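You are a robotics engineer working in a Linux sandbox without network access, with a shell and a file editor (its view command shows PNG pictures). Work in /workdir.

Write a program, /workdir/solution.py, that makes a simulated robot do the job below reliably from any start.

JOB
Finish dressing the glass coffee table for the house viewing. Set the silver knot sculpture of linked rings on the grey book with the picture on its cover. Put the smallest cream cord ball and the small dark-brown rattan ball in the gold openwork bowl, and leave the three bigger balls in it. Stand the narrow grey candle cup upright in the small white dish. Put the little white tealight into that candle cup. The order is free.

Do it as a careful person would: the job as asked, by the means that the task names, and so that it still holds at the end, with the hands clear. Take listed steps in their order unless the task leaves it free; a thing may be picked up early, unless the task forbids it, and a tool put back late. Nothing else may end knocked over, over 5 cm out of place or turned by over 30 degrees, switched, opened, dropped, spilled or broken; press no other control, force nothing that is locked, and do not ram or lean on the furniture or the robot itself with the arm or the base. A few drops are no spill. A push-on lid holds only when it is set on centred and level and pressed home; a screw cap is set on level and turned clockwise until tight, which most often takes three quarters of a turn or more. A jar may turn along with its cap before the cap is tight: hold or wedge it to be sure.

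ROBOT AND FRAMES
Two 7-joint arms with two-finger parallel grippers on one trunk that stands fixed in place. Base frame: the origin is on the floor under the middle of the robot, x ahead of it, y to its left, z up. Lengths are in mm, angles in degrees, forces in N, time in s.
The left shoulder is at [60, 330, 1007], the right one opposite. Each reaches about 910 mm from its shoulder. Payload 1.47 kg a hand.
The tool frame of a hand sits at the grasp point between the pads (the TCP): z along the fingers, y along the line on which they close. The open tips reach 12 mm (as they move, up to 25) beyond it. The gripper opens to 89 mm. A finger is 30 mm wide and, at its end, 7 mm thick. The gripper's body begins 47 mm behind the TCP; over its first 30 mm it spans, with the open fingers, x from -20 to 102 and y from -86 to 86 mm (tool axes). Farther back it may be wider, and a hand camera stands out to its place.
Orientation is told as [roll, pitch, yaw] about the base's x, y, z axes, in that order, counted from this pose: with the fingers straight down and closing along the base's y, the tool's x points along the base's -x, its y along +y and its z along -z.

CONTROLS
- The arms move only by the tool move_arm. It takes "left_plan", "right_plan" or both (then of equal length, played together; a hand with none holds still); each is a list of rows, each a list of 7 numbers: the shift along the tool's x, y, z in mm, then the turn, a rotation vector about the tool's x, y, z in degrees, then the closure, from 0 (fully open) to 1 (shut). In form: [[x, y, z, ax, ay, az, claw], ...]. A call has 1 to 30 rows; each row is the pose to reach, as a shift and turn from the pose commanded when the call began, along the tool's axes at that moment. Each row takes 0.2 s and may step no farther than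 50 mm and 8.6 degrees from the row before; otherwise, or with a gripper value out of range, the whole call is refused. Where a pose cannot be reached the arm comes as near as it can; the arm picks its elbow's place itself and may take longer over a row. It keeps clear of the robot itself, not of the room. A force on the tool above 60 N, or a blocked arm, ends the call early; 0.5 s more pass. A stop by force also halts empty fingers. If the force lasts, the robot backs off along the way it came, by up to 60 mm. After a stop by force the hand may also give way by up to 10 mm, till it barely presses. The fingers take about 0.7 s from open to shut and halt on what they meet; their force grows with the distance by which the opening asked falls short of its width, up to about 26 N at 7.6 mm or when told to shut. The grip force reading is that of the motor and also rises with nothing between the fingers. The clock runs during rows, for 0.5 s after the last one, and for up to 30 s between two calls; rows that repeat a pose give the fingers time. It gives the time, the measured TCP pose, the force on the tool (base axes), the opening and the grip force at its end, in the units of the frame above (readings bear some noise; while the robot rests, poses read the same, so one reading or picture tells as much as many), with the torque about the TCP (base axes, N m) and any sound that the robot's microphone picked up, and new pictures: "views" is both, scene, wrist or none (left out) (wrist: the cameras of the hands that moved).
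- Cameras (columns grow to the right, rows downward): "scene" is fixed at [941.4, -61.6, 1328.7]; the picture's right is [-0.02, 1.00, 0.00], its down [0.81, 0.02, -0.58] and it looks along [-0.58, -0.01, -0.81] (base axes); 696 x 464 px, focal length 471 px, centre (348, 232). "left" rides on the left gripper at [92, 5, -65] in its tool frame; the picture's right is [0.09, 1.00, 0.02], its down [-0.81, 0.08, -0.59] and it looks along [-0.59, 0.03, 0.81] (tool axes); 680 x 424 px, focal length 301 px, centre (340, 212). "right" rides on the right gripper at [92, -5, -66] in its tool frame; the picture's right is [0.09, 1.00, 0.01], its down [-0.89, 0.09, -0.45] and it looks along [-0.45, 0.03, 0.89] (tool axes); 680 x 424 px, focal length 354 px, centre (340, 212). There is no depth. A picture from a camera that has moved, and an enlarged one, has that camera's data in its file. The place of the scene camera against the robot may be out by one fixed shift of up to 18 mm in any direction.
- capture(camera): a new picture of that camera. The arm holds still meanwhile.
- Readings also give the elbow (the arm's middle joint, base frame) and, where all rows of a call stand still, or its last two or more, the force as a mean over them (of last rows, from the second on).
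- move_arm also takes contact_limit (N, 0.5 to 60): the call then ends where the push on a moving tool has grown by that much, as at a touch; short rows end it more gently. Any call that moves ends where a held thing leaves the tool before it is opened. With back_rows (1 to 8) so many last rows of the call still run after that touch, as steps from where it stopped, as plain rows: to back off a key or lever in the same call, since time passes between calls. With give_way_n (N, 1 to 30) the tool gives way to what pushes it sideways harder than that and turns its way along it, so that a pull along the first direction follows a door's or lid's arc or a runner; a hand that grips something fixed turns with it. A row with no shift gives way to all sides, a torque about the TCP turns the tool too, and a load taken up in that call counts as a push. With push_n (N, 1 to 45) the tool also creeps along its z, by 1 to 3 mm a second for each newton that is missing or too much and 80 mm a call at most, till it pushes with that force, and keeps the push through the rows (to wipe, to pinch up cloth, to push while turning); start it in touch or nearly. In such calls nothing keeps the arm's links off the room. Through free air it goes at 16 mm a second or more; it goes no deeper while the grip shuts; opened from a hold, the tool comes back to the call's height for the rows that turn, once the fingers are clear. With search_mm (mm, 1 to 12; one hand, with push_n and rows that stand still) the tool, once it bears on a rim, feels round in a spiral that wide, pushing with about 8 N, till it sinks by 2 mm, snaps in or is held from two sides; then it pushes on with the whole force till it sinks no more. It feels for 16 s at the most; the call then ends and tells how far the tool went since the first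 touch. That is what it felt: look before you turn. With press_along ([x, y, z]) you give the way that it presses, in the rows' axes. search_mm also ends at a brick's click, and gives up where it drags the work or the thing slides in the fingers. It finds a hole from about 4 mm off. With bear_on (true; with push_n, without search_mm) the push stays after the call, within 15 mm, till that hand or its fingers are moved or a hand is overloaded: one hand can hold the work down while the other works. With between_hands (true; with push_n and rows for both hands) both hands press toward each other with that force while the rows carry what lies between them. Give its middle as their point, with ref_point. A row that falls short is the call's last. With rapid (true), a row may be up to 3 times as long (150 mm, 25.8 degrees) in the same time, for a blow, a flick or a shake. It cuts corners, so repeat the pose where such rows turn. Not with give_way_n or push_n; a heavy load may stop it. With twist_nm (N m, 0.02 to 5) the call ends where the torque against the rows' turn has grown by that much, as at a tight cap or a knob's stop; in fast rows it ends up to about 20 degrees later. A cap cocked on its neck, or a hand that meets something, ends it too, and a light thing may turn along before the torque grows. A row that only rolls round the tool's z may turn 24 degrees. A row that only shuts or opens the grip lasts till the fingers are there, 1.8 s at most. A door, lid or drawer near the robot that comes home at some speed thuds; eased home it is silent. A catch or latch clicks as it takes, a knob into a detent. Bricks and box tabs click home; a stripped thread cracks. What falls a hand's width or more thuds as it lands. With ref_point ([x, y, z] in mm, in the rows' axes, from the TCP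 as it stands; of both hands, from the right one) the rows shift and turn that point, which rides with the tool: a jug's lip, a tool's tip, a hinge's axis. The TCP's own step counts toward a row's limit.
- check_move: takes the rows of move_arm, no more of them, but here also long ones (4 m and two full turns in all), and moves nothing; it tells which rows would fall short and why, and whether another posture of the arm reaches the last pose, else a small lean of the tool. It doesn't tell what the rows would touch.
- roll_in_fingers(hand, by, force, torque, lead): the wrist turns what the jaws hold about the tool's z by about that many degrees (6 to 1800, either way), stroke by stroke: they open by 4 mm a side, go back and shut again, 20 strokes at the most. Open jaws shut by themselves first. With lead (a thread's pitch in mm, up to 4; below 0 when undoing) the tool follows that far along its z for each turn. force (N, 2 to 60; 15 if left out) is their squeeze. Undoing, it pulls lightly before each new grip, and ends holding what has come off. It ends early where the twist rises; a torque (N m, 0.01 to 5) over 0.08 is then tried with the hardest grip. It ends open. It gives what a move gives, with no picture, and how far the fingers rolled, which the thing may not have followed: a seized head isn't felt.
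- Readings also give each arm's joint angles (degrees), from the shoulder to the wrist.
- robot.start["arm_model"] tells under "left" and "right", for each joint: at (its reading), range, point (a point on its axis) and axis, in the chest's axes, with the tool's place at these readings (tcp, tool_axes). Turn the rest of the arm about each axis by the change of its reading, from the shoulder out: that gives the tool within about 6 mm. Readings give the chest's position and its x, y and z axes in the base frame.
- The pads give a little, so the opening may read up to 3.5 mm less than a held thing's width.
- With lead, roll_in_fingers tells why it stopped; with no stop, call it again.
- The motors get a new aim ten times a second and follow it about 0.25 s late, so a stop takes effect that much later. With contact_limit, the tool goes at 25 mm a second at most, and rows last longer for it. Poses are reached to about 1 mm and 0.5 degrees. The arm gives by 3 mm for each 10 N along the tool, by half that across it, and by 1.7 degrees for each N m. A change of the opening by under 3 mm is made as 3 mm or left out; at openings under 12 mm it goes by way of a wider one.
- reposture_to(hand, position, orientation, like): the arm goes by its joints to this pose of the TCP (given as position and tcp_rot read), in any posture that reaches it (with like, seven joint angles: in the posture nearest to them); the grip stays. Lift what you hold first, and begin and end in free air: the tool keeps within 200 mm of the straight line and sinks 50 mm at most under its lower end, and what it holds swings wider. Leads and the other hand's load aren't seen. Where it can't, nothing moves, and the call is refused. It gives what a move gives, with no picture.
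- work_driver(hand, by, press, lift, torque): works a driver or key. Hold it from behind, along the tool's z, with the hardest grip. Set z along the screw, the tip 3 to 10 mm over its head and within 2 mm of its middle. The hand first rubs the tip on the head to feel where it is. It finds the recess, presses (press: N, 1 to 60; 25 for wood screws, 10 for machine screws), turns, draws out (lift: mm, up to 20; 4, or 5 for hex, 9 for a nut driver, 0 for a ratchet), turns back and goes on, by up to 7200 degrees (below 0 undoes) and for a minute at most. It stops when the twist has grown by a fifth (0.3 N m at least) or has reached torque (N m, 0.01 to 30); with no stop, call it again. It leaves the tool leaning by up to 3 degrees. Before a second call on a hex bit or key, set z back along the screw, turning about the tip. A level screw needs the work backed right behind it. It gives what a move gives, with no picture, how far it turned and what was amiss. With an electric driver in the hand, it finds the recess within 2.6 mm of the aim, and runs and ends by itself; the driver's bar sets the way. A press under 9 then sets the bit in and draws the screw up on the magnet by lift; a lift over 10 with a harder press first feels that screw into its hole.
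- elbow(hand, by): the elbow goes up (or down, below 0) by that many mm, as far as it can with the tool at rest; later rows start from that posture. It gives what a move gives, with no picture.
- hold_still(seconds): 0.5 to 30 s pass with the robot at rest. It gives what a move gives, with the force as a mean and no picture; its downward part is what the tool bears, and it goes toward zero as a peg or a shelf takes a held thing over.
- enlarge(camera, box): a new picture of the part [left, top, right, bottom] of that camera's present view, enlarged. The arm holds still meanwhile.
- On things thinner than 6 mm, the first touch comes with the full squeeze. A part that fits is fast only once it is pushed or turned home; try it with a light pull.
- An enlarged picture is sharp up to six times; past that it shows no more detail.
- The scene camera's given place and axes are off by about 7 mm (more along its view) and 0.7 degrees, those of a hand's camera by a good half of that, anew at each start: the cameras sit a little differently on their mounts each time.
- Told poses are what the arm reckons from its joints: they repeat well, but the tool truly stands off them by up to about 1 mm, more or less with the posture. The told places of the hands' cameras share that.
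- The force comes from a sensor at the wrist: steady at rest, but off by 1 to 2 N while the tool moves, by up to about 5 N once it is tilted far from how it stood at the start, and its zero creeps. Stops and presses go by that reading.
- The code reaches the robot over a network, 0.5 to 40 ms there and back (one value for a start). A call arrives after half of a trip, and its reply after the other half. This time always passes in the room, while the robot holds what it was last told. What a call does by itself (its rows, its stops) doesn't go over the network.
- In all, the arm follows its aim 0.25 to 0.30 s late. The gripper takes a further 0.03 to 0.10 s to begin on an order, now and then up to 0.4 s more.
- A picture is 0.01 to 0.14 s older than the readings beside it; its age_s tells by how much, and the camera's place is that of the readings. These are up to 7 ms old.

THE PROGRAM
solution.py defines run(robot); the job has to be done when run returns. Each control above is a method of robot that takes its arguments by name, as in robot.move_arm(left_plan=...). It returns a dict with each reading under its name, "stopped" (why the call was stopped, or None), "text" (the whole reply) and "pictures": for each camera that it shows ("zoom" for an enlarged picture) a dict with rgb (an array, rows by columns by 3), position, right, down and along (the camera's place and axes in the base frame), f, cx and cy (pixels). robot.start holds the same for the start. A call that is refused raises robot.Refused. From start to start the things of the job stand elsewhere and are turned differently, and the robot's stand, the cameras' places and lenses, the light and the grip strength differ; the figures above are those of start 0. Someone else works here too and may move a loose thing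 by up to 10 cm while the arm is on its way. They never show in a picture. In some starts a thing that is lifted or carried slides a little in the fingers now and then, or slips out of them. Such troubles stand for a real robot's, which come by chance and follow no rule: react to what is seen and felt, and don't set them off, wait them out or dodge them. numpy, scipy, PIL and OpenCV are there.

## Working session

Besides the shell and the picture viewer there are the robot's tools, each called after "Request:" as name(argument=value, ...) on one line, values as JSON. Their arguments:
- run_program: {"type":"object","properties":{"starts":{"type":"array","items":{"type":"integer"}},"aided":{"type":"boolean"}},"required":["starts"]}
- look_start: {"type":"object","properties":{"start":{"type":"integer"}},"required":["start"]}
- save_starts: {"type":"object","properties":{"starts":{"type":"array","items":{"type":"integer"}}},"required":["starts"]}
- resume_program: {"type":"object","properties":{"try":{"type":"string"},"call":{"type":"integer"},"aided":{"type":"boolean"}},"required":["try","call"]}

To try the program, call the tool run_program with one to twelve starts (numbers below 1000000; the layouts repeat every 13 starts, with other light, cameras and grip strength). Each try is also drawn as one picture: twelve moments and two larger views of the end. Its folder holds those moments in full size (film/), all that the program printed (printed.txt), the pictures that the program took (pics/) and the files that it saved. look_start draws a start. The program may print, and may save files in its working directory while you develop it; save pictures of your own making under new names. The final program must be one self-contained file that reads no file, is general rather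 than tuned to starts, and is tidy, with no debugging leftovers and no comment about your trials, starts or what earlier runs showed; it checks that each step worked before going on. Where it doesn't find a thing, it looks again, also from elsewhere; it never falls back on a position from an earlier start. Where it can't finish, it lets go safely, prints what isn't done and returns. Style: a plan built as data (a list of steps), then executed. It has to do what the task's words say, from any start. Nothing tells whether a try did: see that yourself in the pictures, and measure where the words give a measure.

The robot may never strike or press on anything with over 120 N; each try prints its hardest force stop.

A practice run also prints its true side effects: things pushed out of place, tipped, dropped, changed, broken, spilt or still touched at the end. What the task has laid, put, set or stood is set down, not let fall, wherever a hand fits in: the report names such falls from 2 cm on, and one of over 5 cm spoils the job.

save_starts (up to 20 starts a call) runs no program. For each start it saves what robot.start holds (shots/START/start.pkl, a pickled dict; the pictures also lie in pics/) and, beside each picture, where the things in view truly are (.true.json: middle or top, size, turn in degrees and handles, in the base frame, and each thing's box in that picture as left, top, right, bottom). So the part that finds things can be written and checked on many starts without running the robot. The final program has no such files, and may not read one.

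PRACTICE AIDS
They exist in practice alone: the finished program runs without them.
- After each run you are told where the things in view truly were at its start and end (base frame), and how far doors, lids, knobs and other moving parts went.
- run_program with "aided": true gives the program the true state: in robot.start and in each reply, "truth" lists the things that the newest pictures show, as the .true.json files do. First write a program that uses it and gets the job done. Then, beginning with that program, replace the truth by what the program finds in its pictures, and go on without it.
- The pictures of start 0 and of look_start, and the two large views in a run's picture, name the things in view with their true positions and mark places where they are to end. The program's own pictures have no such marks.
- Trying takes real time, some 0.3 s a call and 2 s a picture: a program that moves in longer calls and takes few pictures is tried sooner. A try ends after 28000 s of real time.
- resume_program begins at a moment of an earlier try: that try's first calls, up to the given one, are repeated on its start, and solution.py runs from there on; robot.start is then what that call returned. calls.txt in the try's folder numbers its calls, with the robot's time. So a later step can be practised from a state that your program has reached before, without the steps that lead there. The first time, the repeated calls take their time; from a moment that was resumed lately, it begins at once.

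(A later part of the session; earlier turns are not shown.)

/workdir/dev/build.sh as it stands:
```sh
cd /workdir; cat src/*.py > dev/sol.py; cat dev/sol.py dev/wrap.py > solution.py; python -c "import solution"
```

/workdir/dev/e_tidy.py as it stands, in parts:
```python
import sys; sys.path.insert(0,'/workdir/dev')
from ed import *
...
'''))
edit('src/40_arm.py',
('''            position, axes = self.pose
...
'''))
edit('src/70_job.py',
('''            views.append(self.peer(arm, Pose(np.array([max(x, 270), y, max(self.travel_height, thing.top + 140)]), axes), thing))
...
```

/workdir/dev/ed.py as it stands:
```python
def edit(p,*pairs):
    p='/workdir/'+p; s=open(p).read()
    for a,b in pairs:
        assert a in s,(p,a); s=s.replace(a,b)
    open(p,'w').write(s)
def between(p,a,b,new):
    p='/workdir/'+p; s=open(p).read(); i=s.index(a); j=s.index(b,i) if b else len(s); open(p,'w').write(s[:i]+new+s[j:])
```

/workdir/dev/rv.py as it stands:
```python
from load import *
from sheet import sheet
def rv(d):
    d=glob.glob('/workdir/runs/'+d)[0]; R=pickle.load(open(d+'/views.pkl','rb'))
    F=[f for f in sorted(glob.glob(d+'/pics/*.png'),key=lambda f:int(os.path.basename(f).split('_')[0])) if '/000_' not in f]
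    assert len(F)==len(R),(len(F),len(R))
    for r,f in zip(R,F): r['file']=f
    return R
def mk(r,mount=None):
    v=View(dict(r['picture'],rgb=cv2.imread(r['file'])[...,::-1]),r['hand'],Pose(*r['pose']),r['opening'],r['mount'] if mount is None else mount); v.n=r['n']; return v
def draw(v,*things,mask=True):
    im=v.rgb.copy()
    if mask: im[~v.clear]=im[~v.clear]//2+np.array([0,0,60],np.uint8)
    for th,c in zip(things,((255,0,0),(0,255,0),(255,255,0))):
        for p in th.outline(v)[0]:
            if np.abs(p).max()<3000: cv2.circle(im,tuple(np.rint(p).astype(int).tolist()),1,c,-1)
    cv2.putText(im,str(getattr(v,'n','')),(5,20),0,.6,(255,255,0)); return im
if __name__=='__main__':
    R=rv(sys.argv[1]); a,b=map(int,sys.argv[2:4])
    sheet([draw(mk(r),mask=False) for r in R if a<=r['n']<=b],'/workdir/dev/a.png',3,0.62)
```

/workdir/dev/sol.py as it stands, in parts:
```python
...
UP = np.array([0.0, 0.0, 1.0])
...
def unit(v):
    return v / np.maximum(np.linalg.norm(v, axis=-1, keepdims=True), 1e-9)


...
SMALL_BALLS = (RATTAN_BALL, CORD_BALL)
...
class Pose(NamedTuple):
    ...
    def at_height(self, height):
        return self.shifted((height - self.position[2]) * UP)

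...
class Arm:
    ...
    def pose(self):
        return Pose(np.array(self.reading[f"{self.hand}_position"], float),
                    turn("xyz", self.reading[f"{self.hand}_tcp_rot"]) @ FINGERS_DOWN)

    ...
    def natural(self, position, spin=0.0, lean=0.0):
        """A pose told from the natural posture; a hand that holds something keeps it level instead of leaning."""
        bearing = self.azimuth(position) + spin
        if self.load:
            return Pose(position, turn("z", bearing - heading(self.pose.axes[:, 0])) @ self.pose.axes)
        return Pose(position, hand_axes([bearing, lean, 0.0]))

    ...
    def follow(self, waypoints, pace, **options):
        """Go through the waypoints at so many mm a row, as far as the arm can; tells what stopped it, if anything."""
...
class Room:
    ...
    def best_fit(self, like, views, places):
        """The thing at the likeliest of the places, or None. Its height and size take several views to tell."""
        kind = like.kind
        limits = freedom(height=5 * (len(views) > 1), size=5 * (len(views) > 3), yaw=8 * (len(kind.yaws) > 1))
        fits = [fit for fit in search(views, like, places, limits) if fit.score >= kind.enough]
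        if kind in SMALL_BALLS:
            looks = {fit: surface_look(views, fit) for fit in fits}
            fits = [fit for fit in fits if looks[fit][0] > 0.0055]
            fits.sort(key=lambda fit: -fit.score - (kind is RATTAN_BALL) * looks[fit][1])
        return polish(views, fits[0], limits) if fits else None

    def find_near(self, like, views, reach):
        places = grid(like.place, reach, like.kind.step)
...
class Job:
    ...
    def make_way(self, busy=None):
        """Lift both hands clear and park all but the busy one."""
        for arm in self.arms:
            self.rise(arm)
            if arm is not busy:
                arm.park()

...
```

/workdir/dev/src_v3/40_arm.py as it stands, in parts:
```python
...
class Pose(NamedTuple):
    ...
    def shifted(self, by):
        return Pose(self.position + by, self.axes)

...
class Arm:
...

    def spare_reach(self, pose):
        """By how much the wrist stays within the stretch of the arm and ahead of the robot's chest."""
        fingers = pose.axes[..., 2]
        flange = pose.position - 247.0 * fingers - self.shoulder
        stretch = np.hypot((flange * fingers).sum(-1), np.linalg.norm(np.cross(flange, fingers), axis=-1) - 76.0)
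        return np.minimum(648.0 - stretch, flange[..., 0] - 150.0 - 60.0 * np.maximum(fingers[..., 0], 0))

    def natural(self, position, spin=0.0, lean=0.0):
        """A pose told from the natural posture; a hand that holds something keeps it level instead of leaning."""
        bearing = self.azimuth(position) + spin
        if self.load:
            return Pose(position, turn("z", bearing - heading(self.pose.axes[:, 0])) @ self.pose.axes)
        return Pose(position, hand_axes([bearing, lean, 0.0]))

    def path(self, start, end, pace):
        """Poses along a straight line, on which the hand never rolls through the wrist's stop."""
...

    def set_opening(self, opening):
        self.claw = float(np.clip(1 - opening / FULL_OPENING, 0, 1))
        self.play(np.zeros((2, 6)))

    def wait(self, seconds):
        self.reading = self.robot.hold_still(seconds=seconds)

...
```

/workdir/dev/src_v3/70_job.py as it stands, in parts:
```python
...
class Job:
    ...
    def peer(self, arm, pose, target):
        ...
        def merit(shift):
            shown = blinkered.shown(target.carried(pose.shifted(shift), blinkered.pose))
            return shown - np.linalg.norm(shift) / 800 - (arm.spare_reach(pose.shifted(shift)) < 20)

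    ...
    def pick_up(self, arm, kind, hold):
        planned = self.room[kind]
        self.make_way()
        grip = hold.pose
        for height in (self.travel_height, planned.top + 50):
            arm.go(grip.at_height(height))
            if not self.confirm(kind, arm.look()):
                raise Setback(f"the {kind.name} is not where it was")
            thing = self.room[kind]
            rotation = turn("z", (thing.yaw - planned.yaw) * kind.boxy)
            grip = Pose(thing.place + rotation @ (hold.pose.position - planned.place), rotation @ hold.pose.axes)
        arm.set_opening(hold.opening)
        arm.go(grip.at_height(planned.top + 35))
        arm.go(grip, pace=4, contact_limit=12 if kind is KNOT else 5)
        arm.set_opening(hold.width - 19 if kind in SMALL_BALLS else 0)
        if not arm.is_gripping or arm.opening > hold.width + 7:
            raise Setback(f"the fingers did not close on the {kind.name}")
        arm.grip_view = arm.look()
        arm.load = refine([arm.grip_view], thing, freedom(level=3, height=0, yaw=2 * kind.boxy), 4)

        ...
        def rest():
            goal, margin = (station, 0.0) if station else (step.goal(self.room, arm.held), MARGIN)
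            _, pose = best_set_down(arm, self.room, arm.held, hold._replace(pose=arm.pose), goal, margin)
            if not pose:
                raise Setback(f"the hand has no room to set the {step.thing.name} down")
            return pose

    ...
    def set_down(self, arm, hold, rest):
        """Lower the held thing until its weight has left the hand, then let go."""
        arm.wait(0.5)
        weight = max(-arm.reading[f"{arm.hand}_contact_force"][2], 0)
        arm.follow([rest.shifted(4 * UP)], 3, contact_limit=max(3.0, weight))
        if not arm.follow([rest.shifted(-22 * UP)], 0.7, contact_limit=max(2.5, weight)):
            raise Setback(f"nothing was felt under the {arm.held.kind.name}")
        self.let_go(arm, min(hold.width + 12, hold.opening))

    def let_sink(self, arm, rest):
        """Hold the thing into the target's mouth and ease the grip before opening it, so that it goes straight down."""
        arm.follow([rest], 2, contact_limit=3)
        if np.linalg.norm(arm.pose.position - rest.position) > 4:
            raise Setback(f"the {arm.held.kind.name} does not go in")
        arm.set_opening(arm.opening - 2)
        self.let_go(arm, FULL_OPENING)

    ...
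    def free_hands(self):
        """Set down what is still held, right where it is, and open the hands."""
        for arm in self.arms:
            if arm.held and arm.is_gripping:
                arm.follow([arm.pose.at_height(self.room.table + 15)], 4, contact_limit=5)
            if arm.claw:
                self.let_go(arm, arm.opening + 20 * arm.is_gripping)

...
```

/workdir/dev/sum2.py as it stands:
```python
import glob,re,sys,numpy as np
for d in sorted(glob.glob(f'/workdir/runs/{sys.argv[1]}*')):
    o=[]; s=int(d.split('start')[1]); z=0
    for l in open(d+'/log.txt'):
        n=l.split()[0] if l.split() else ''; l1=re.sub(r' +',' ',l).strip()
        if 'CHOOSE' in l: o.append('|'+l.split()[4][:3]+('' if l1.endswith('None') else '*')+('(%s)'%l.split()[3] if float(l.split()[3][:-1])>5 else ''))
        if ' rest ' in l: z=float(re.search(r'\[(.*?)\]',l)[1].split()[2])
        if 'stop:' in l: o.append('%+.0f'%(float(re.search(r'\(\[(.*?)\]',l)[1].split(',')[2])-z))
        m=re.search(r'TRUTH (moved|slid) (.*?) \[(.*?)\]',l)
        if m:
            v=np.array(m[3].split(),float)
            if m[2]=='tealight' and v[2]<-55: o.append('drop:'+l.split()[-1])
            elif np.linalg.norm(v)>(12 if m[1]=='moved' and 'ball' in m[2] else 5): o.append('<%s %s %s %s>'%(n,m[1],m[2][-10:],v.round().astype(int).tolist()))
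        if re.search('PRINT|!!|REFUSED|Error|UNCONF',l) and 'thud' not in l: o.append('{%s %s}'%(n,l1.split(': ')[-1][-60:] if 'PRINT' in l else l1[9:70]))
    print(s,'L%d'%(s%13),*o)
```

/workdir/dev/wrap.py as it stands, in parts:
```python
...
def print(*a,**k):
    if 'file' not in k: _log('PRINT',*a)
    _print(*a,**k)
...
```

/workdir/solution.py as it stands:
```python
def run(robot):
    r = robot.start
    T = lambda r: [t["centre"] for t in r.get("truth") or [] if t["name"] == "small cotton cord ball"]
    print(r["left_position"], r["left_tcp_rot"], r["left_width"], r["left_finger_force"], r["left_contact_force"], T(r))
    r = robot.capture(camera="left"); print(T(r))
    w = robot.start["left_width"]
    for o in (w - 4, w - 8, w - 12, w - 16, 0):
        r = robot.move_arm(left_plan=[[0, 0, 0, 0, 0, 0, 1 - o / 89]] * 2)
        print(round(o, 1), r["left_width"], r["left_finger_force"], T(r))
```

```bash
cd /workdir && python - <<'EOF'
import sys; sys.path.insert(0,'/workdir/dev')
from ed import *
edit('src/40_arm.py',
('''    def wait(self, seconds):
''','''    def squeeze(self, width):
        """Shut step by step until the thing resists firmly, so that a soft one is held but not crushed."""
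        for opening in np.arange(0.7 * width, 0.3 * width, -4.0):
            self.set_opening(opening)
            if self.opening > opening + 3:
                break

    def wait(self, seconds):
'''))
edit('src/70_job.py',
('''        arm.set_opening(hold.width - 19 if kind in SMALL_BALLS else 0)
        if not arm.is_gripping or arm.opening > hold.width + 7:
''','''        if kind in SMALL_BALLS:
            arm.squeeze(hold.width)
        else:
            arm.set_opening(0)
        if not arm.is_gripping or arm.opening > hold.width + 7:
            arm.set_opening(hold.opening)
'''))
EOF
sh dev/build.sh
```

```text
(no output)
```

Request:
run_program(starts=[213,215,219], aided=true)

```text
start 213: the program ran to its end; ended at 600 s after 399 calls; force stops 0; side effects: none; picture: runs/036_start213/film.png
truly, at the start (base frame, mm): knot sculpture middle [495.0, -246.0, 431.0], turned 1.0 degrees; grey design book middle [476.0, -49.0, 436.0], turned -85.0 degrees; small cotton cord ball middle [663.0, 58.0, 420.0], turned 174.0 degrees; small rattan ball middle [289.0, 62.0, 419.0], turned 173.0 degrees; narrow candle cup middle [680.0, -137.0, 431.0], turned -72.0 degrees; trinket dish top [290.0, -190.0, 397.0], turned -81.0 degrees; tealight middle [688.0, -30.0, 397.0], turned 78.0 degrees; votive top [680.0, -137.0, 393.0], turned -72.0 degrees; medium twine ball middle [471.0, 273.0, 462.0], turned -138.0 degrees; medium cotton cord ball middle [483.0, 355.0, 463.0], turned -141.0 degrees; openwork bowl middle [452.0, 317.0, 458.0], turned -135.0 degrees; medium cotton cord ball middle [404.0, 322.0, 462.0], turned -133.0 degrees
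truly, at the end (base frame, mm): knot sculpture middle [475.0, -47.0, 489.0], turned 105.0 degrees; grey design book middle [476.0, -49.0, 436.0], turned -85.0 degrees; small cotton cord ball middle [401.0, 251.0, 477.0], turned -123.0 degrees; small rattan ball middle [535.0, 306.0, 477.0], turned -140.0 degrees; narrow candle cup middle [290.0, -190.0, 438.0], turned -73.0 degrees; trinket dish top [290.0, -190.0, 397.0], turned -81.0 degrees; tealight middle [294.0, -193.0, 408.0], turned 68.0 degrees; votive top [290.0, -190.0, 400.0], turned -73.0 degrees; medium cotton cord ball middle [482.0, 354.0, 463.0], turned -141.0 degrees; medium cotton cord ball middle [403.0, 322.0, 462.0], turned -133.0 degrees; openwork bowl middle [452.0, 317.0, 458.0], turned -135.0 degrees; medium twine ball middle [470.0, 273.0, 462.0], turned -139.0 degrees
truly, parts that move: black photo book cover turns from 0 (shut) to 175 (open) degrees: -0 at the start, -0 to -0 on the way, -0 at the end; grey design book cover turns from 0 (shut) to 175 (open) degrees: -0 at the start, -0 to -0 on the way, -0 at the end
stand the candle cup in the dish: the right arm fell short
stand the candle cup in the dish: the right arm fell short

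start 215: the program ran to its end; ended at 395 s after 261 calls; force stops 0; side effects: none; picture: runs/036_start215/film.png
truly, at the start (base frame, mm): knot sculpture middle [465.0, -263.0, 423.0], turned -7.0 degrees; grey design book middle [475.0, -64.0, 428.0], turned -93.0 degrees; small cotton cord ball middle [684.0, 63.0, 409.0], turned -96.0 degrees; small rattan ball middle [315.0, 155.0, 408.0], turned -96.0 degrees; narrow candle cup middle [634.0, -280.0, 420.0], turned -97.0 degrees; tealight middle [640.0, -58.0, 387.0], turned -71.0 degrees; votive top [634.0, -280.0, 383.0], turned -97.0 degrees; grey design book cover middle [476.0, -64.0, 438.0], turned to -0.0 degrees (shut 0.0, open 175.0); black photo book cover middle [480.0, -40.0, 416.0], turned to -0.0 degrees (shut 0.0, open 175.0); black photo book middle [481.0, -40.0, 398.0], turned 93.0 degrees; medium cotton cord ball middle [533.0, 296.0, 451.0], turned 127.0 degrees; trinket dish middle [274.0, -44.0, 390.0], turned 6.0 degrees; openwork bowl middle [498.0, 327.0, 445.0], turned 132.0 degrees; medium twine ball middle [455.0, 311.0, 449.0], turned 129.0 degrees; medium cotton cord ball middle [505.0, 373.0, 450.0], turned 134.0 degrees; glass coffee table middle [482.0, 109.0, 189.0], turned -96.0 degrees
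truly, at the end (base frame, mm): knot sculpture middle [474.0, -62.0, 483.0], turned 106.0 degrees; grey design book middle [475.0, -64.0, 428.0], turned -93.0 degrees; small cotton cord ball middle [571.0, 355.0, 464.0], turned -73.0 degrees; small rattan ball middle [436.0, 377.0, 462.0], turned -119.0 degrees; narrow candle cup middle [273.0, -44.0, 427.0], turned -57.0 degrees; trinket dish top [274.0, -44.0, 386.0], turned 6.0 degrees; tealight middle [275.0, -41.0, 397.0], turned -28.0 degrees; votive top [273.0, -44.0, 390.0], turned -57.0 degrees; medium cotton cord ball middle [504.0, 374.0, 449.0], turned 135.0 degrees; medium twine ball middle [454.0, 312.0, 449.0], turned 128.0 degrees; openwork bowl middle [497.0, 328.0, 445.0], turned 132.0 degrees; medium cotton cord ball middle [532.0, 295.0, 451.0], turned 118.0 degrees
truly, parts that move: grey design book cover turns from 0 (shut) to 175 (open) degrees: -0 at the start, -0 to -0 on the way, -0 at the end; black photo book cover turns from 0 (shut) to 175 (open) degrees: -0 at the start, -0 to -0 on the way, -0 at the end

start 219: the program ran to its end; ended at 405 s after 260 calls; force stops 0; side effects: none; picture: runs/036_start219/film.png
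truly, at the start (base frame, mm): knot sculpture middle [496.0, -241.0, 436.0], turned 0.0 degrees; grey design book middle [478.0, -40.0, 441.0], turned -97.0 degrees; small cotton cord ball middle [683.0, 93.0, 423.0], turned -36.0 degrees; small rattan ball middle [251.0, 48.0, 422.0], turned 114.0 degrees; narrow candle cup middle [670.0, -236.0, 434.0], turned -90.0 degrees; trinket dish top [267.0, -94.0, 399.0], turned -179.0 degrees; tealight middle [683.0, -21.0, 400.0], turned 153.0 degrees; votive top [670.0, -236.0, 396.0], turned -90.0 degrees; grey design book cover middle [480.0, -40.0, 450.0], turned to -0.0 degrees (shut 0.0, open 175.0); medium cotton cord ball middle [485.0, 312.0, 465.0], turned 4.0 degrees; black photo book cover middle [485.0, -21.0, 428.0], turned to -0.0 degrees (shut 0.0, open 175.0); openwork bowl middle [453.0, 348.0, 460.0], turned 2.0 degrees; medium twine ball middle [469.0, 392.0, 464.0], turned -1.0 degrees; black photo book middle [487.0, -21.0, 411.0], turned 89.0 degrees; medium cotton cord ball middle [405.0, 341.0, 466.0], turned -3.0 degrees; trinket dish middle [267.0, -94.0, 403.0], turned -179.0 degrees
truly, at the end (base frame, mm): knot sculpture middle [478.0, -40.0, 495.0], turned 113.0 degrees; grey design book middle [478.0, -40.0, 441.0], turned -97.0 degrees; small cotton cord ball middle [424.0, 270.0, 479.0], turned -124.0 degrees; small rattan ball middle [532.0, 362.0, 477.0], turned -177.0 degrees; narrow candle cup middle [267.0, -93.0, 441.0], turned -50.0 degrees; trinket dish top [267.0, -94.0, 399.0], turned -179.0 degrees; tealight middle [267.0, -92.0, 411.0], turned 168.0 degrees; votive top [267.0, -93.0, 403.0], turned -50.0 degrees; medium twine ball middle [469.0, 392.0, 464.0], turned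 -2.0 degrees; medium cotton cord ball middle [405.0, 341.0, 466.0], turned -7.0 degrees; openwork bowl middle [453.0, 347.0, 460.0], turned 2.0 degrees; medium cotton cord ball middle [485.0, 311.0, 465.0], turned 4.0 degrees
truly, parts that move: grey design book cover turns from 0 (shut) to 175 (open) degrees: -0 at the start, -0 to -0 on the way, -0 at the end; black photo book cover turns from 0 (shut) to 175 (open) degrees: -0 at the start, -0 to -0 on the way, -0 at the end
```

```bash
cd /workdir && python dev/sum2.py 036; grep -h "picked.*cord\|!!\|blocked" runs/036*/log.txt | sed 's/  */ /g' | cut -c1-260
```

```text
213 L5 |rat -1 |cor +0 |can {138  !! right hand out of reach, approached as far as the arm can} +1 {147 the right arm fell short} |can {185  !! right hand out of reach, approached as far as the arm can} +4 {194 the right arm fell short} |can -1 |tea* -1 |tea drop:0 |kno +3
215 L7 |rat +0 |cor -2 |can +0 |tea* +0 |tea drop:0 |kno +0
219 L11 |rat -2 |cor -2 |can -0 |tea* +0 |tea drop:0 |kno +0
 97 159.8 picked w 48.1 /63.7 8.4 cord ball [665.3 60.1 420.1] s0.67 k1.011 ERR [0.3 2.1 0.3]
138 221.2 !! right hand out of reach, approached as far as the arm can row 6 (row 6: the arm would meet the robot's body; short by 25.0 mm and 0.0 degrees)
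185 290.2 !! right hand out of reach, approached as far as the arm can row 5 (row 5: the arm would meet the robot's body; short by 3.0 mm and 0.0 degrees)
 99 162.3 picked w 38.3 /61.5 9.7 cord ball [683.6 65.1 409.7] s0.62 k0.976 ERR [-2.4 3.1 0.9]
 98 170.1 picked w 43.9 /63.7 11.6 cord ball [680.1 91.9 422.8] s0.75 k1.011 ERR [-5.9 0.9 0.1]
```

```bash
cd /workdir && awk '($1>=118 && $1<=142) || ($1>=178 && $1<=190) || ($1>=268 && $1<=290)' runs/036_start213/joints.txt | grep " r " | sed 's/  */ /g' | cut -c1-170; grep "CHOOSE.*cup\| rest " runs/036_start213/log.txt | sed 's/  */ /g' | cut -c1-150; echo; awk '$1>=44 && $1<=62' runs/036_start219/joints.txt | sed 's/  */ /g'; grep "CHOOSE.*rat" runs/036_start219/log.txt; sed -n 44,60p runs/033_start219/calls.txt | tr '\n' ';'
```

```text
121 move r [ 680.7 -136.2 593.5] spin3 lean[10. 0.] spare84 J [12, 67, 6, 82, -13, 22, 5] E [343, -266, 1075]
124 move r [ 680.2 -136.2 522.2] spin3 lean[10. -0.] spare58 J [12, 79, 6, 72, -13, 19, 4] E [350, -262, 1013]
127 move r [ 680.1 -136.4 522.5] spin3 lean[10. -0.] spare59 J [12, 79, 6, 72, -13, 19, 4] E [350, -262, 1013]
128 move r [ 679.4 -136.6 507.2] spin2 lean[10. 0.] spare52 J [13, 82, 5, 69, -12, 19, 5] E [349, -258, 998]
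129 move r [ 680.2 -135.2 449. ] spin3 lean[10. -0.] spare23 J [13, 95, 6, 54, -12, 22, 3] E [338, -259, 930]
130 move r [ 680.2 -135.4 448.9] spin3 lean[10. -0.] spare23 J [13, 95, 6, 54, -12, 22, 3] E [339, -259, 930]
133 move r [ 680.4 -135.5 460.7] spin3 lean[10. -0.] spare29 J [13, 92, 6, 57, -12, 21, 3] E [342, -259, 945]
134 move r [ 679.8 -136. 572.1] spin3 lean[10. -0.] spare78 J [12, 70, 6, 80, -12, 21, 4] E [346, -264, 1058]
135 move r [ 290.6 -278.9 571.6] spin18 lean[10. 0.] spare33 J [15, 59, -7, 161, -12, -50, -10] E [330, -264, 1113]
138 move r [ 290.2 -189.1 546.1] spin-1 lean[10. -0.] spare36 J [27, 61, 4, 153, 4, -44, -5] E [309, -197, 1102]
139 move r [ 290.5 -189.4 558.4] spin-1 lean[10. -0.] spare35 J [27, 58, 4, 155, 4, -43, -5] E [304, -200, 1116]
140 move r [ 290. -189.8 572.1] spin-1 lean[10. -0.] spare35 J [27, 55, 4, 158, 5, -42, -4] E [298, -203, 1133]
141 move r [ 680. -134.3 488.8] spin3 lean[10. -0.] spare42 J [17, 85, 0, 65, 2, 20, -5] E [343, -242, 978]
180 move r [ 681.1 -134.2 461.8] spin3 lean[10. 0.] spare29 J [13, 92, 6, 58, -13, 21, 4] E [342, -258, 945]
181 move r [ 681. -135.2 571.8] spin2 lean[10. 0.] spare77 J [12, 70, 6, 80, -13, 20, 5] E [346, -263, 1057]
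182 move r [ 290.5 -280.4 571.6] spin18 lean[11. 0.] spare32 J [13, 59, -5, 161, -10, -50, -13] E [332, -273, 1113]
185 move r [ 290.1 -188.1 549.1] spin-2 lean[10. 0.] spare31 J [27, 61, 5, 154, 6, -45, -5] E [308, -197, 1104]
186 move r [ 289.8 -188.9 561.7] spin-2 lean[10. 0.] spare31 J [27, 58, 5, 156, 6, -44, -5] E [303, -200, 1118]
187 move r [ 289.7 -189.1 571.8] spin-2 lean[10. 0.] spare31 J [27, 56, 5, 157, 6, -43, -5] E [299, -202, 1130]
188 move r [ 681.5 -133.3 488.9] spin3 lean[10. 0.] spare41 J [18, 86, -1, 64, 3, 20, -5] E [342, -238, 977]
190 move r [ 681. -133.8 453.3] spin2 lean[11. 0.] spare25 J [18, 94, -1, 55, 3, 20, -4] E [335, -241, 936]
268 move r [ 680.6 -133.9 506.8] spin2 lean[10. 0.] spare50 J [13, 82, 5, 68, -12, 20, 5] E [349, -258, 996]
269 move r [ 679.8 -134.4 449.1] spin2 lean[10. 0.] spare23 J [14, 95, 5, 54, -12, 22, 4] E [338, -257, 930]
270 move r [ 680.1 -134.4 449.4] spin2 lean[10. 0.] spare23 J [14, 95, 5, 54, -12, 22, 4] E [338, -257, 930]
273 move r [ 680.5 -134.7 460.7] spin2 lean[10. 0.] spare28 J [14, 92, 5, 57, -12, 21, 4] E [342, -257, 945]
274 move r [ 679.8 -134.4 572.5] spin2 lean[10. 0.] spare78 J [12, 70, 6, 80, -12, 21, 5] E [345, -262, 1058]
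275 move r [ 290.3 -278.7 571. ] spin18 lean[10. 0.] spare34 J [13, 59, -5, 161, -10, -49, -13] E [331, -272, 1115]
278 move r [ 288.7 -189.5 498. ] spin-1 lean[10. 0.] spare32 J [57, 77, -20, 144, -20, -51, 38] E [237, -92, 1026]
282 move r [ 289.7 -189.3 461.4] spin-1 lean[10. 0.] spare33 J [56, 83, -18, 137, -18, -50, 38] E [242, -95, 992]
283 move r [ 289.8 -189.5 456.2] spin-1 lean[10. 0.] spare33 J [55, 84, -18, 136, -18, -50, 37] E [242, -95, 987]
284 move r [ 289.7 -189.5 456.2] spin-1 lean[10. 0.] spare33 J [55, 84, -18, 136, -18, -50, 37] E [242, -95, 987]
285 move r [ 289.6 -189.4 593.4] spin-1 lean[10. 0.] spare33 J [58, 55, -26, 159, -28, -44, 36] E [221, -116, 1137]
286 move r [ 289.6 -189.4 593.4] spin-1 lean[10. 0.] spare33 J [58, 55, -26, 159, -28, -44, 36] E [221, -116, 1137]
287 move r [ 332.3 -217. 619.5] spin-56 lean[-0. 0.] spare123 J [25, 35, -7, 156, -20, -12, 72] E [254, -247, 1217]
290 move r [ 333.7 -163. 619.3] spin-0 lean[0. 0.] spare123 J [31, 36, -8, 149, -44, -7, 37] E [248, -226, 1213]
 68 118.8 rest [535.6 301.7 486.4] 
103 170.1 rest [401.2 247.3 488.9] 
118 193.4 CHOOSE 0.0s candle cup right [ 679.9 -136. 448.6] spin3 lean[10. 0.] spare23 cost 0.3 None
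141 228.0 rest [ 680.2 -135.4 448.9] station
165 263.0 CHOOSE 0.0s candle cup right [ 680.1 -134.7 449.8] spin2 lean[10. 0.] spare23 cost 0.3 None
188 297.0 rest [ 681.4 -134.3 450.2] station
258 391.3 CHOOSE 0.0s candle cup right [ 680.2 -133.4 448.8] spin2 lean[10. 0.] spare22 cost 0.3 None
278 429.3 rest [ 289.3 -189.3 457.4] 
312 475.8 rest [ 635. -130.7 420.3] station
347 527.2 rest [ 289.9 -188.6 505.9] 
382 574.7 rest [467. -33.7 522.3] 

46 move r [ 418.8 -190.6 699.9] spin-100 lean[ 0. -0.] spare208 J [69, 29, -39, 142, 53, 23, 62] E [156, -175, 1242]
49 move r [ 418.8 -190.7 699.8] spin-100 lean[ 0. -0.] spare208 J [69, 29, -39, 142, 53, 23, 62] E [156, -175, 1242]
50 repo r [ 399.7 -480.2 759.8] spin-0 lean[ 0. -0.] spare189 J [-22, 7, -2, 150, 1, 23, -1] E [142, -365, 1291]
51 move l [250.1 47.4 596.8] spin-4 lean[-0. -0.] spare39 J [56, 41, -3, 146, -13, -7, 7] E [191, 138, 1193]
54 move l [251.1 47.4 502.7] spin-4 lean[0. 0.] spare43 J [57, 62, -3, 134, -12, -16, 7] E [217, 95, 1100]
57 move l [251.1 47.5 502.9] spin-4 lean[0. 0.] spare42 J [57, 62, -3, 134, -12, -16, 7] E [217, 95, 1100]
58 move l [251.2 46.8 487.2] spin-4 lean[ 0. -0.] spare40 J [58, 65, -4, 131, -11, -16, 7] E [216, 88, 1084]
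59 move l [251.7 47.2 427.5] spin-4 lean[ 0. -0.] spare41 J [58, 77, -3, 121, -10, -18, 6] E [221, 80, 1024]
60 move l [251.7 47.4 427.6] spin-4 lean[ 0. -0.] spare41 J [58, 77, -3, 121, -10, -18, 6] E [221, 80, 1024]
 48  67.7 CHOOSE 0.8s rattan ball left [250.8  46.7 427. ] spin-4 lean[0. 0.] spare41 cost 0.0 None
44 60.9 s hold_still;45 60.9 s capture;46 64.3 s move_arm;47 65.3 s hold_still;48 65.4 s capture;49 94.8 s move_arm;50 97.4 s reposture_to;51 100.7 s move_arm;52 101.7 s hold_still;53 101.8 s capture;54 103.1 s move_arm;55 104.1 s hold_still;56 104.2 s capture;57 105.6 s move_arm;58 106.3 s move_arm;59 109.5 s move_arm;60 110.5 s move_arm;
```

```bash
cd /workdir && cat > dev/t_body.py <<'EOF'

def wrist_x(arm, pose):
    f = pose.axes[:, 2]; fl = pose.position - 247 * f; v = fl - arm.shoulder
    return (fl - 76 * unit(v - (v @ f) * f))[0]

def run(robot):
    r = robot.start
    print({k: v for k, v in r.items() if k.startswith("left") or k == "stopped"})
    job = Job(robot); job.room.table = 392.0
    job.arms[0].claw = 1 - job.arms[0].opening / 89
    job.make_way()
    arm = job.arms[1]
    for y in (-330, -250, -170, -80):
        for lean in (0, 10, 20):
            out = []
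            for wx in (216, 209, 202, 195, 188):
                x = 300.0
                for _ in range(8):
                    x += wx - wrist_x(arm, arm.natural(np.array([x, y, 500.0]), 0, lean))
                p = arm.natural(np.array([x, y, 600.0]), 0, lean)
                job.make_way(); arm.follow([p], 45); j0 = arm.reading["right_joint angles"][0]
                s = arm.follow([p.at_height(445)], 25)
                dj = arm.reading["right_joint angles"][0] - j0
                out.append("%d(x%d):%s" % (wx, x, "STOP" if s else "short@%d" % arm.pose.position[2] if arm.fell_short else "%d" % dj))
                if s or arm.fell_short: break
            print(y, lean, *out)
    job.make_way()
EOF
cat dev/sol.py dev/t_body.py > solution.py
```

```text
(no output)
```

Request:
resume_program(try="033_start219", call=59, aided=true)

```text
start 219: the program ran to its end; ended at 744 s after 293 calls; force stops 0; side effects: none; picture: runs/037_start219/film.png
truly, at the start (base frame, mm): knot sculpture middle [496.0, -241.0, 436.0], turned 0.0 degrees; grey design book middle [478.0, -40.0, 441.0], turned -97.0 degrees; small cotton cord ball middle [683.0, 93.0, 423.0], turned -36.0 degrees; small rattan ball middle [251.0, 48.0, 422.0], turned 114.0 degrees; narrow candle cup middle [670.0, -236.0, 434.0], turned -90.0 degrees; trinket dish top [267.0, -94.0, 399.0], turned -179.0 degrees; tealight middle [683.0, -21.0, 400.0], turned 153.0 degrees; votive top [670.0, -236.0, 396.0], turned -90.0 degrees; grey design book cover middle [480.0, -40.0, 450.0], turned to -0.0 degrees (shut 0.0, open 175.0); medium cotton cord ball middle [485.0, 312.0, 465.0], turned 4.0 degrees; black photo book cover middle [485.0, -21.0, 428.0],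 turned to -0.0 degrees (shut 0.0, open 175.0); openwork bowl middle [453.0, 348.0, 460.0], turned 2.0 degrees; medium twine ball middle [469.0, 392.0, 464.0], turned -1.0 degrees; black photo book middle [487.0, -21.0, 411.0], turned 89.0 degrees; medium cotton cord ball middle [405.0, 341.0, 466.0], turned -3.0 degrees; trinket dish middle [267.0, -94.0, 403.0], turned -179.0 degrees
truly, at the end (base frame, mm): knot sculpture middle [496.0, -241.0, 436.0], turned 0.0 degrees; grey design book middle [481.0, -40.0, 441.0], turned -96.0 degrees; small cotton cord ball middle [683.0, 93.0, 423.0], turned -36.0 degrees; small rattan ball middle [251.0, 48.0, 422.0], turned 114.0 degrees; narrow candle cup middle [670.0, -236.0, 434.0], turned -90.0 degrees; trinket dish top [267.0, -94.0, 399.0], turned -179.0 degrees; tealight middle [683.0, -21.0, 400.0], turned 153.0 degrees; votive top [670.0, -236.0, 396.0], turned -90.0 degrees; medium twine ball middle [469.0, 392.0, 464.0], turned -1.0 degrees; medium cotton cord ball middle [405.0, 341.0, 466.0], turned -3.0 degrees; openwork bowl middle [453.0, 348.0, 460.0], turned 2.0 degrees; medium cotton cord ball middle [485.0, 312.0, 465.0], turned 4.0 degrees
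truly, parts that move: grey design book cover turns from 0 (shut) to 175 (open) degrees: -0 at the start, -0 to -0 on the way, -0 at the end; black photo book cover turns from 0 (shut) to 175 (open) degrees: -0 at the start, -0 to -0 on the way, -0 at the end
{'stopped': "stopped in row 14 (left hand): the arm was blocked (arm near the robot's body); the commanded pose is now the measured one", 'left_position': [251.1, 47.6, 443.1], 'left_tcp_rot': [0.2, 0.1, 119.9], 'left_contact_force': [0.0, 0.2, -0.4], 'left_ft_torque': [-0.03, 0.0, 0.0], 'left_width': 82.8, 'left_finger_force': 0.1, 'left_joint angles': [57.2, 73.7, -3.1, 124.0, -10.3, -18.0, 6.1], 'left_elbow': [222.8, 83.1, 1039.0], "left joints allow a turn about the tool's z of": [260.0, 0.0]}
-330 0 216(x292):0 209(x285):0 202(x278):0 195(x271):29 188(x264):35
-330 10 216(x333):0 209(x326):1 202(x319):0 195(x312):36 188(x305):42
-330 20 216(x371):0 209(x364):0 202(x357):2 195(x350):41 188(x343):48
-250 0 216(x287):0 209(x280):-5 202(x273):15 195(x265):18 188(x258):23
-250 10 216(x328):0 209(x321):-4 202(x314):19 195(x307):26 188(x299):30
-250 20 216(x366):0 209(x359):-1 202(x352):23 195(x345):31 188(x337):39
-170 0 216(x277):0 209(x269):5 202(x261):7 195(x253):11 188(x245):13
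-170 10 216(x315):3 209(x307):11 202(x299):16 195(x291):20 188(x283):24
-170 20 216(x352):4 209(x344):14 202(x336):21 195(x328):27 188(x320):31
-80 0 216(x264):1 209(x255):1 202(x247):STOP
-80 10 216(x297):2 209(x288):5 202(x279):10 195(x270):13 188(x261):16
-80 20 216(x330):7 209(x321):11 202(x312):15 195(x303):21 188(x294):26
```

```bash
cd /workdir && cat dev/tt.py; python - <<'EOF'
import sys; sys.path.insert(0,'/workdir/dev')
from ed import *
between('src/40_arm.py','    def spare_reach','    def natural','''    def spare_reach(self, pose):
        """By how much the wrist stays within the stretch of the arm and ahead of the robot's body."""
        fingers = pose.axes[..., 2]
        flange = pose.position - 247.0 * fingers
        wrist = flange + 76.0 * unit(np.cross(np.cross(flange - self.shoulder, fingers), fingers))
        stretch = np.linalg.norm(wrist - self.shoulder, axis=-1)
        return np.min([648.0 - stretch, wrist[..., 0] - 198.0, flange[..., 0] - 210.0], axis=0)

''')
edit('src/40_arm.py',
('''    def set_opening(self, opening):
''','''    def feel_toward(self, pose, pace, force):
        """Go toward the pose until something pushes back with that force; tells whether it did."""
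        return "force" in (self.follow([pose], pace, contact_limit=force) or "")

    def set_opening(self, opening):
'''))
edit('src/70_job.py',
('(arm.spare_reach(pose.shifted(shift)) < 20)','(arm.spare_reach(pose.shifted(shift)) < 10)'),
('''        arm.follow([rest.shifted(4 * UP)], 3, contact_limit=max(3.0, weight))
        if not arm.follow([rest.shifted(-22 * UP)], 0.7, contact_limit=max(2.5, weight)):
''','''        arm.feel_toward(rest.shifted(4 * UP), 3, max(3.0, weight))
        if not arm.feel_toward(rest.shifted(-22 * UP), 0.7, max(2.5, weight)):
'''),
('arm.follow([rest], 2, contact_limit=3)','arm.feel_toward(rest, 2, 3)'),
('arm.follow([arm.pose.at_height(self.room.table + 15)], 4, contact_limit=5)','arm.feel_toward(arm.pose.at_height(self.room.table + 15), 4, 5)'))
EOF
sh dev/build.sh; cat runs/0[12]*/log.txt runs/03*/log.txt | grep "stop:" | sed 's/.*hand): //' | cut -c1-45 | sort | uniq -c
```

```text
from rv import *
NAMES={BOOK:'grey design book',UNDER_BOOK:'black photo book',BOWL:'openwork bowl',DISH:'trinket dish',CUP:'narrow candle cup',KNOT:'knot sculpture',TEALIGHT:'tealight',RATTAN_BALL:'small rattan ball',CORD_BALL:'small cotton cord ball'}
KINDS={v:k for k,v in NAMES.items()}
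def surveyed(d):
    R=rv(d); f='/workdir/dev/cache_%s.pkl'%d
    if not os.path.exists(f):
        views=[mk(r,np.zeros(6)) for r in R[:14]]; m,cloud=calibrate(views); room=Room(); room.take_stock(views,cloud)
        pickle.dump((room.table,room.footholds,{k.name:(t.place,t.axes,t.scale,t.score) for k,t in room.things.items()}),open(f,'wb'))
    room=Room(); room.table,room.footholds,T=pickle.load(open(f,'rb'))
    for k in NAMES:
        if k.name in T: room.note(Thing(k,*T[k.name]))
    return R,room
def at_truth(th,r):
    t=r['truth'][NAMES[th.kind]]
    if th.kind.boxy: th=replace(th,axes=turn('z',t['yaw']))
    return replace(th,place=th.place+np.array(t['centre'])-th.middle)
    182 the force on the tool changed by as much as w
      8 the held thing left the tool; the commanded p
```

```bash
cd /workdir && sh dev/build.sh && wc -l dev/sol.py && awk 'length>120' dev/sol.py | head && cat dev/tt.py
```

```text
1272 dev/sol.py
from rv import *
NAMES={BOOK:'grey design book',UNDER_BOOK:'black photo book',BOWL:'openwork bowl',DISH:'trinket dish',CUP:'narrow candle cup',KNOT:'knot sculpture',TEALIGHT:'tealight',RATTAN_BALL:'small rattan ball',CORD_BALL:'small cotton cord ball'}
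KINDS={v:k for k,v in NAMES.items()}
def surveyed(d):
    R=rv(d); f='/workdir/dev/cache_%s.pkl'%d
    if not os.path.exists(f):
        views=[mk(r,np.zeros(6)) for r in R[:14]]; m,cloud=calibrate(views); room=Room(); room.take_stock(views,cloud)
        pickle.dump((room.table,room.footholds,{k.name:(t.place,t.axes,t.scale,t.score) for k,t in room.things.items()}),open(f,'wb'))
    room=Room(); room.table,room.footholds,T=pickle.load(open(f,'rb'))
    for k in NAMES:
        if k.name in T: room.note(Thing(k,*T[k.name]))
    return R,room
def at_truth(th,r):
    t=r['truth'][NAMES[th.kind]]
    if th.kind.boxy: th=replace(th,axes=turn('z',t['yaw']))
    return replace(th,place=th.place+np.array(t['centre'])-th.middle)
```

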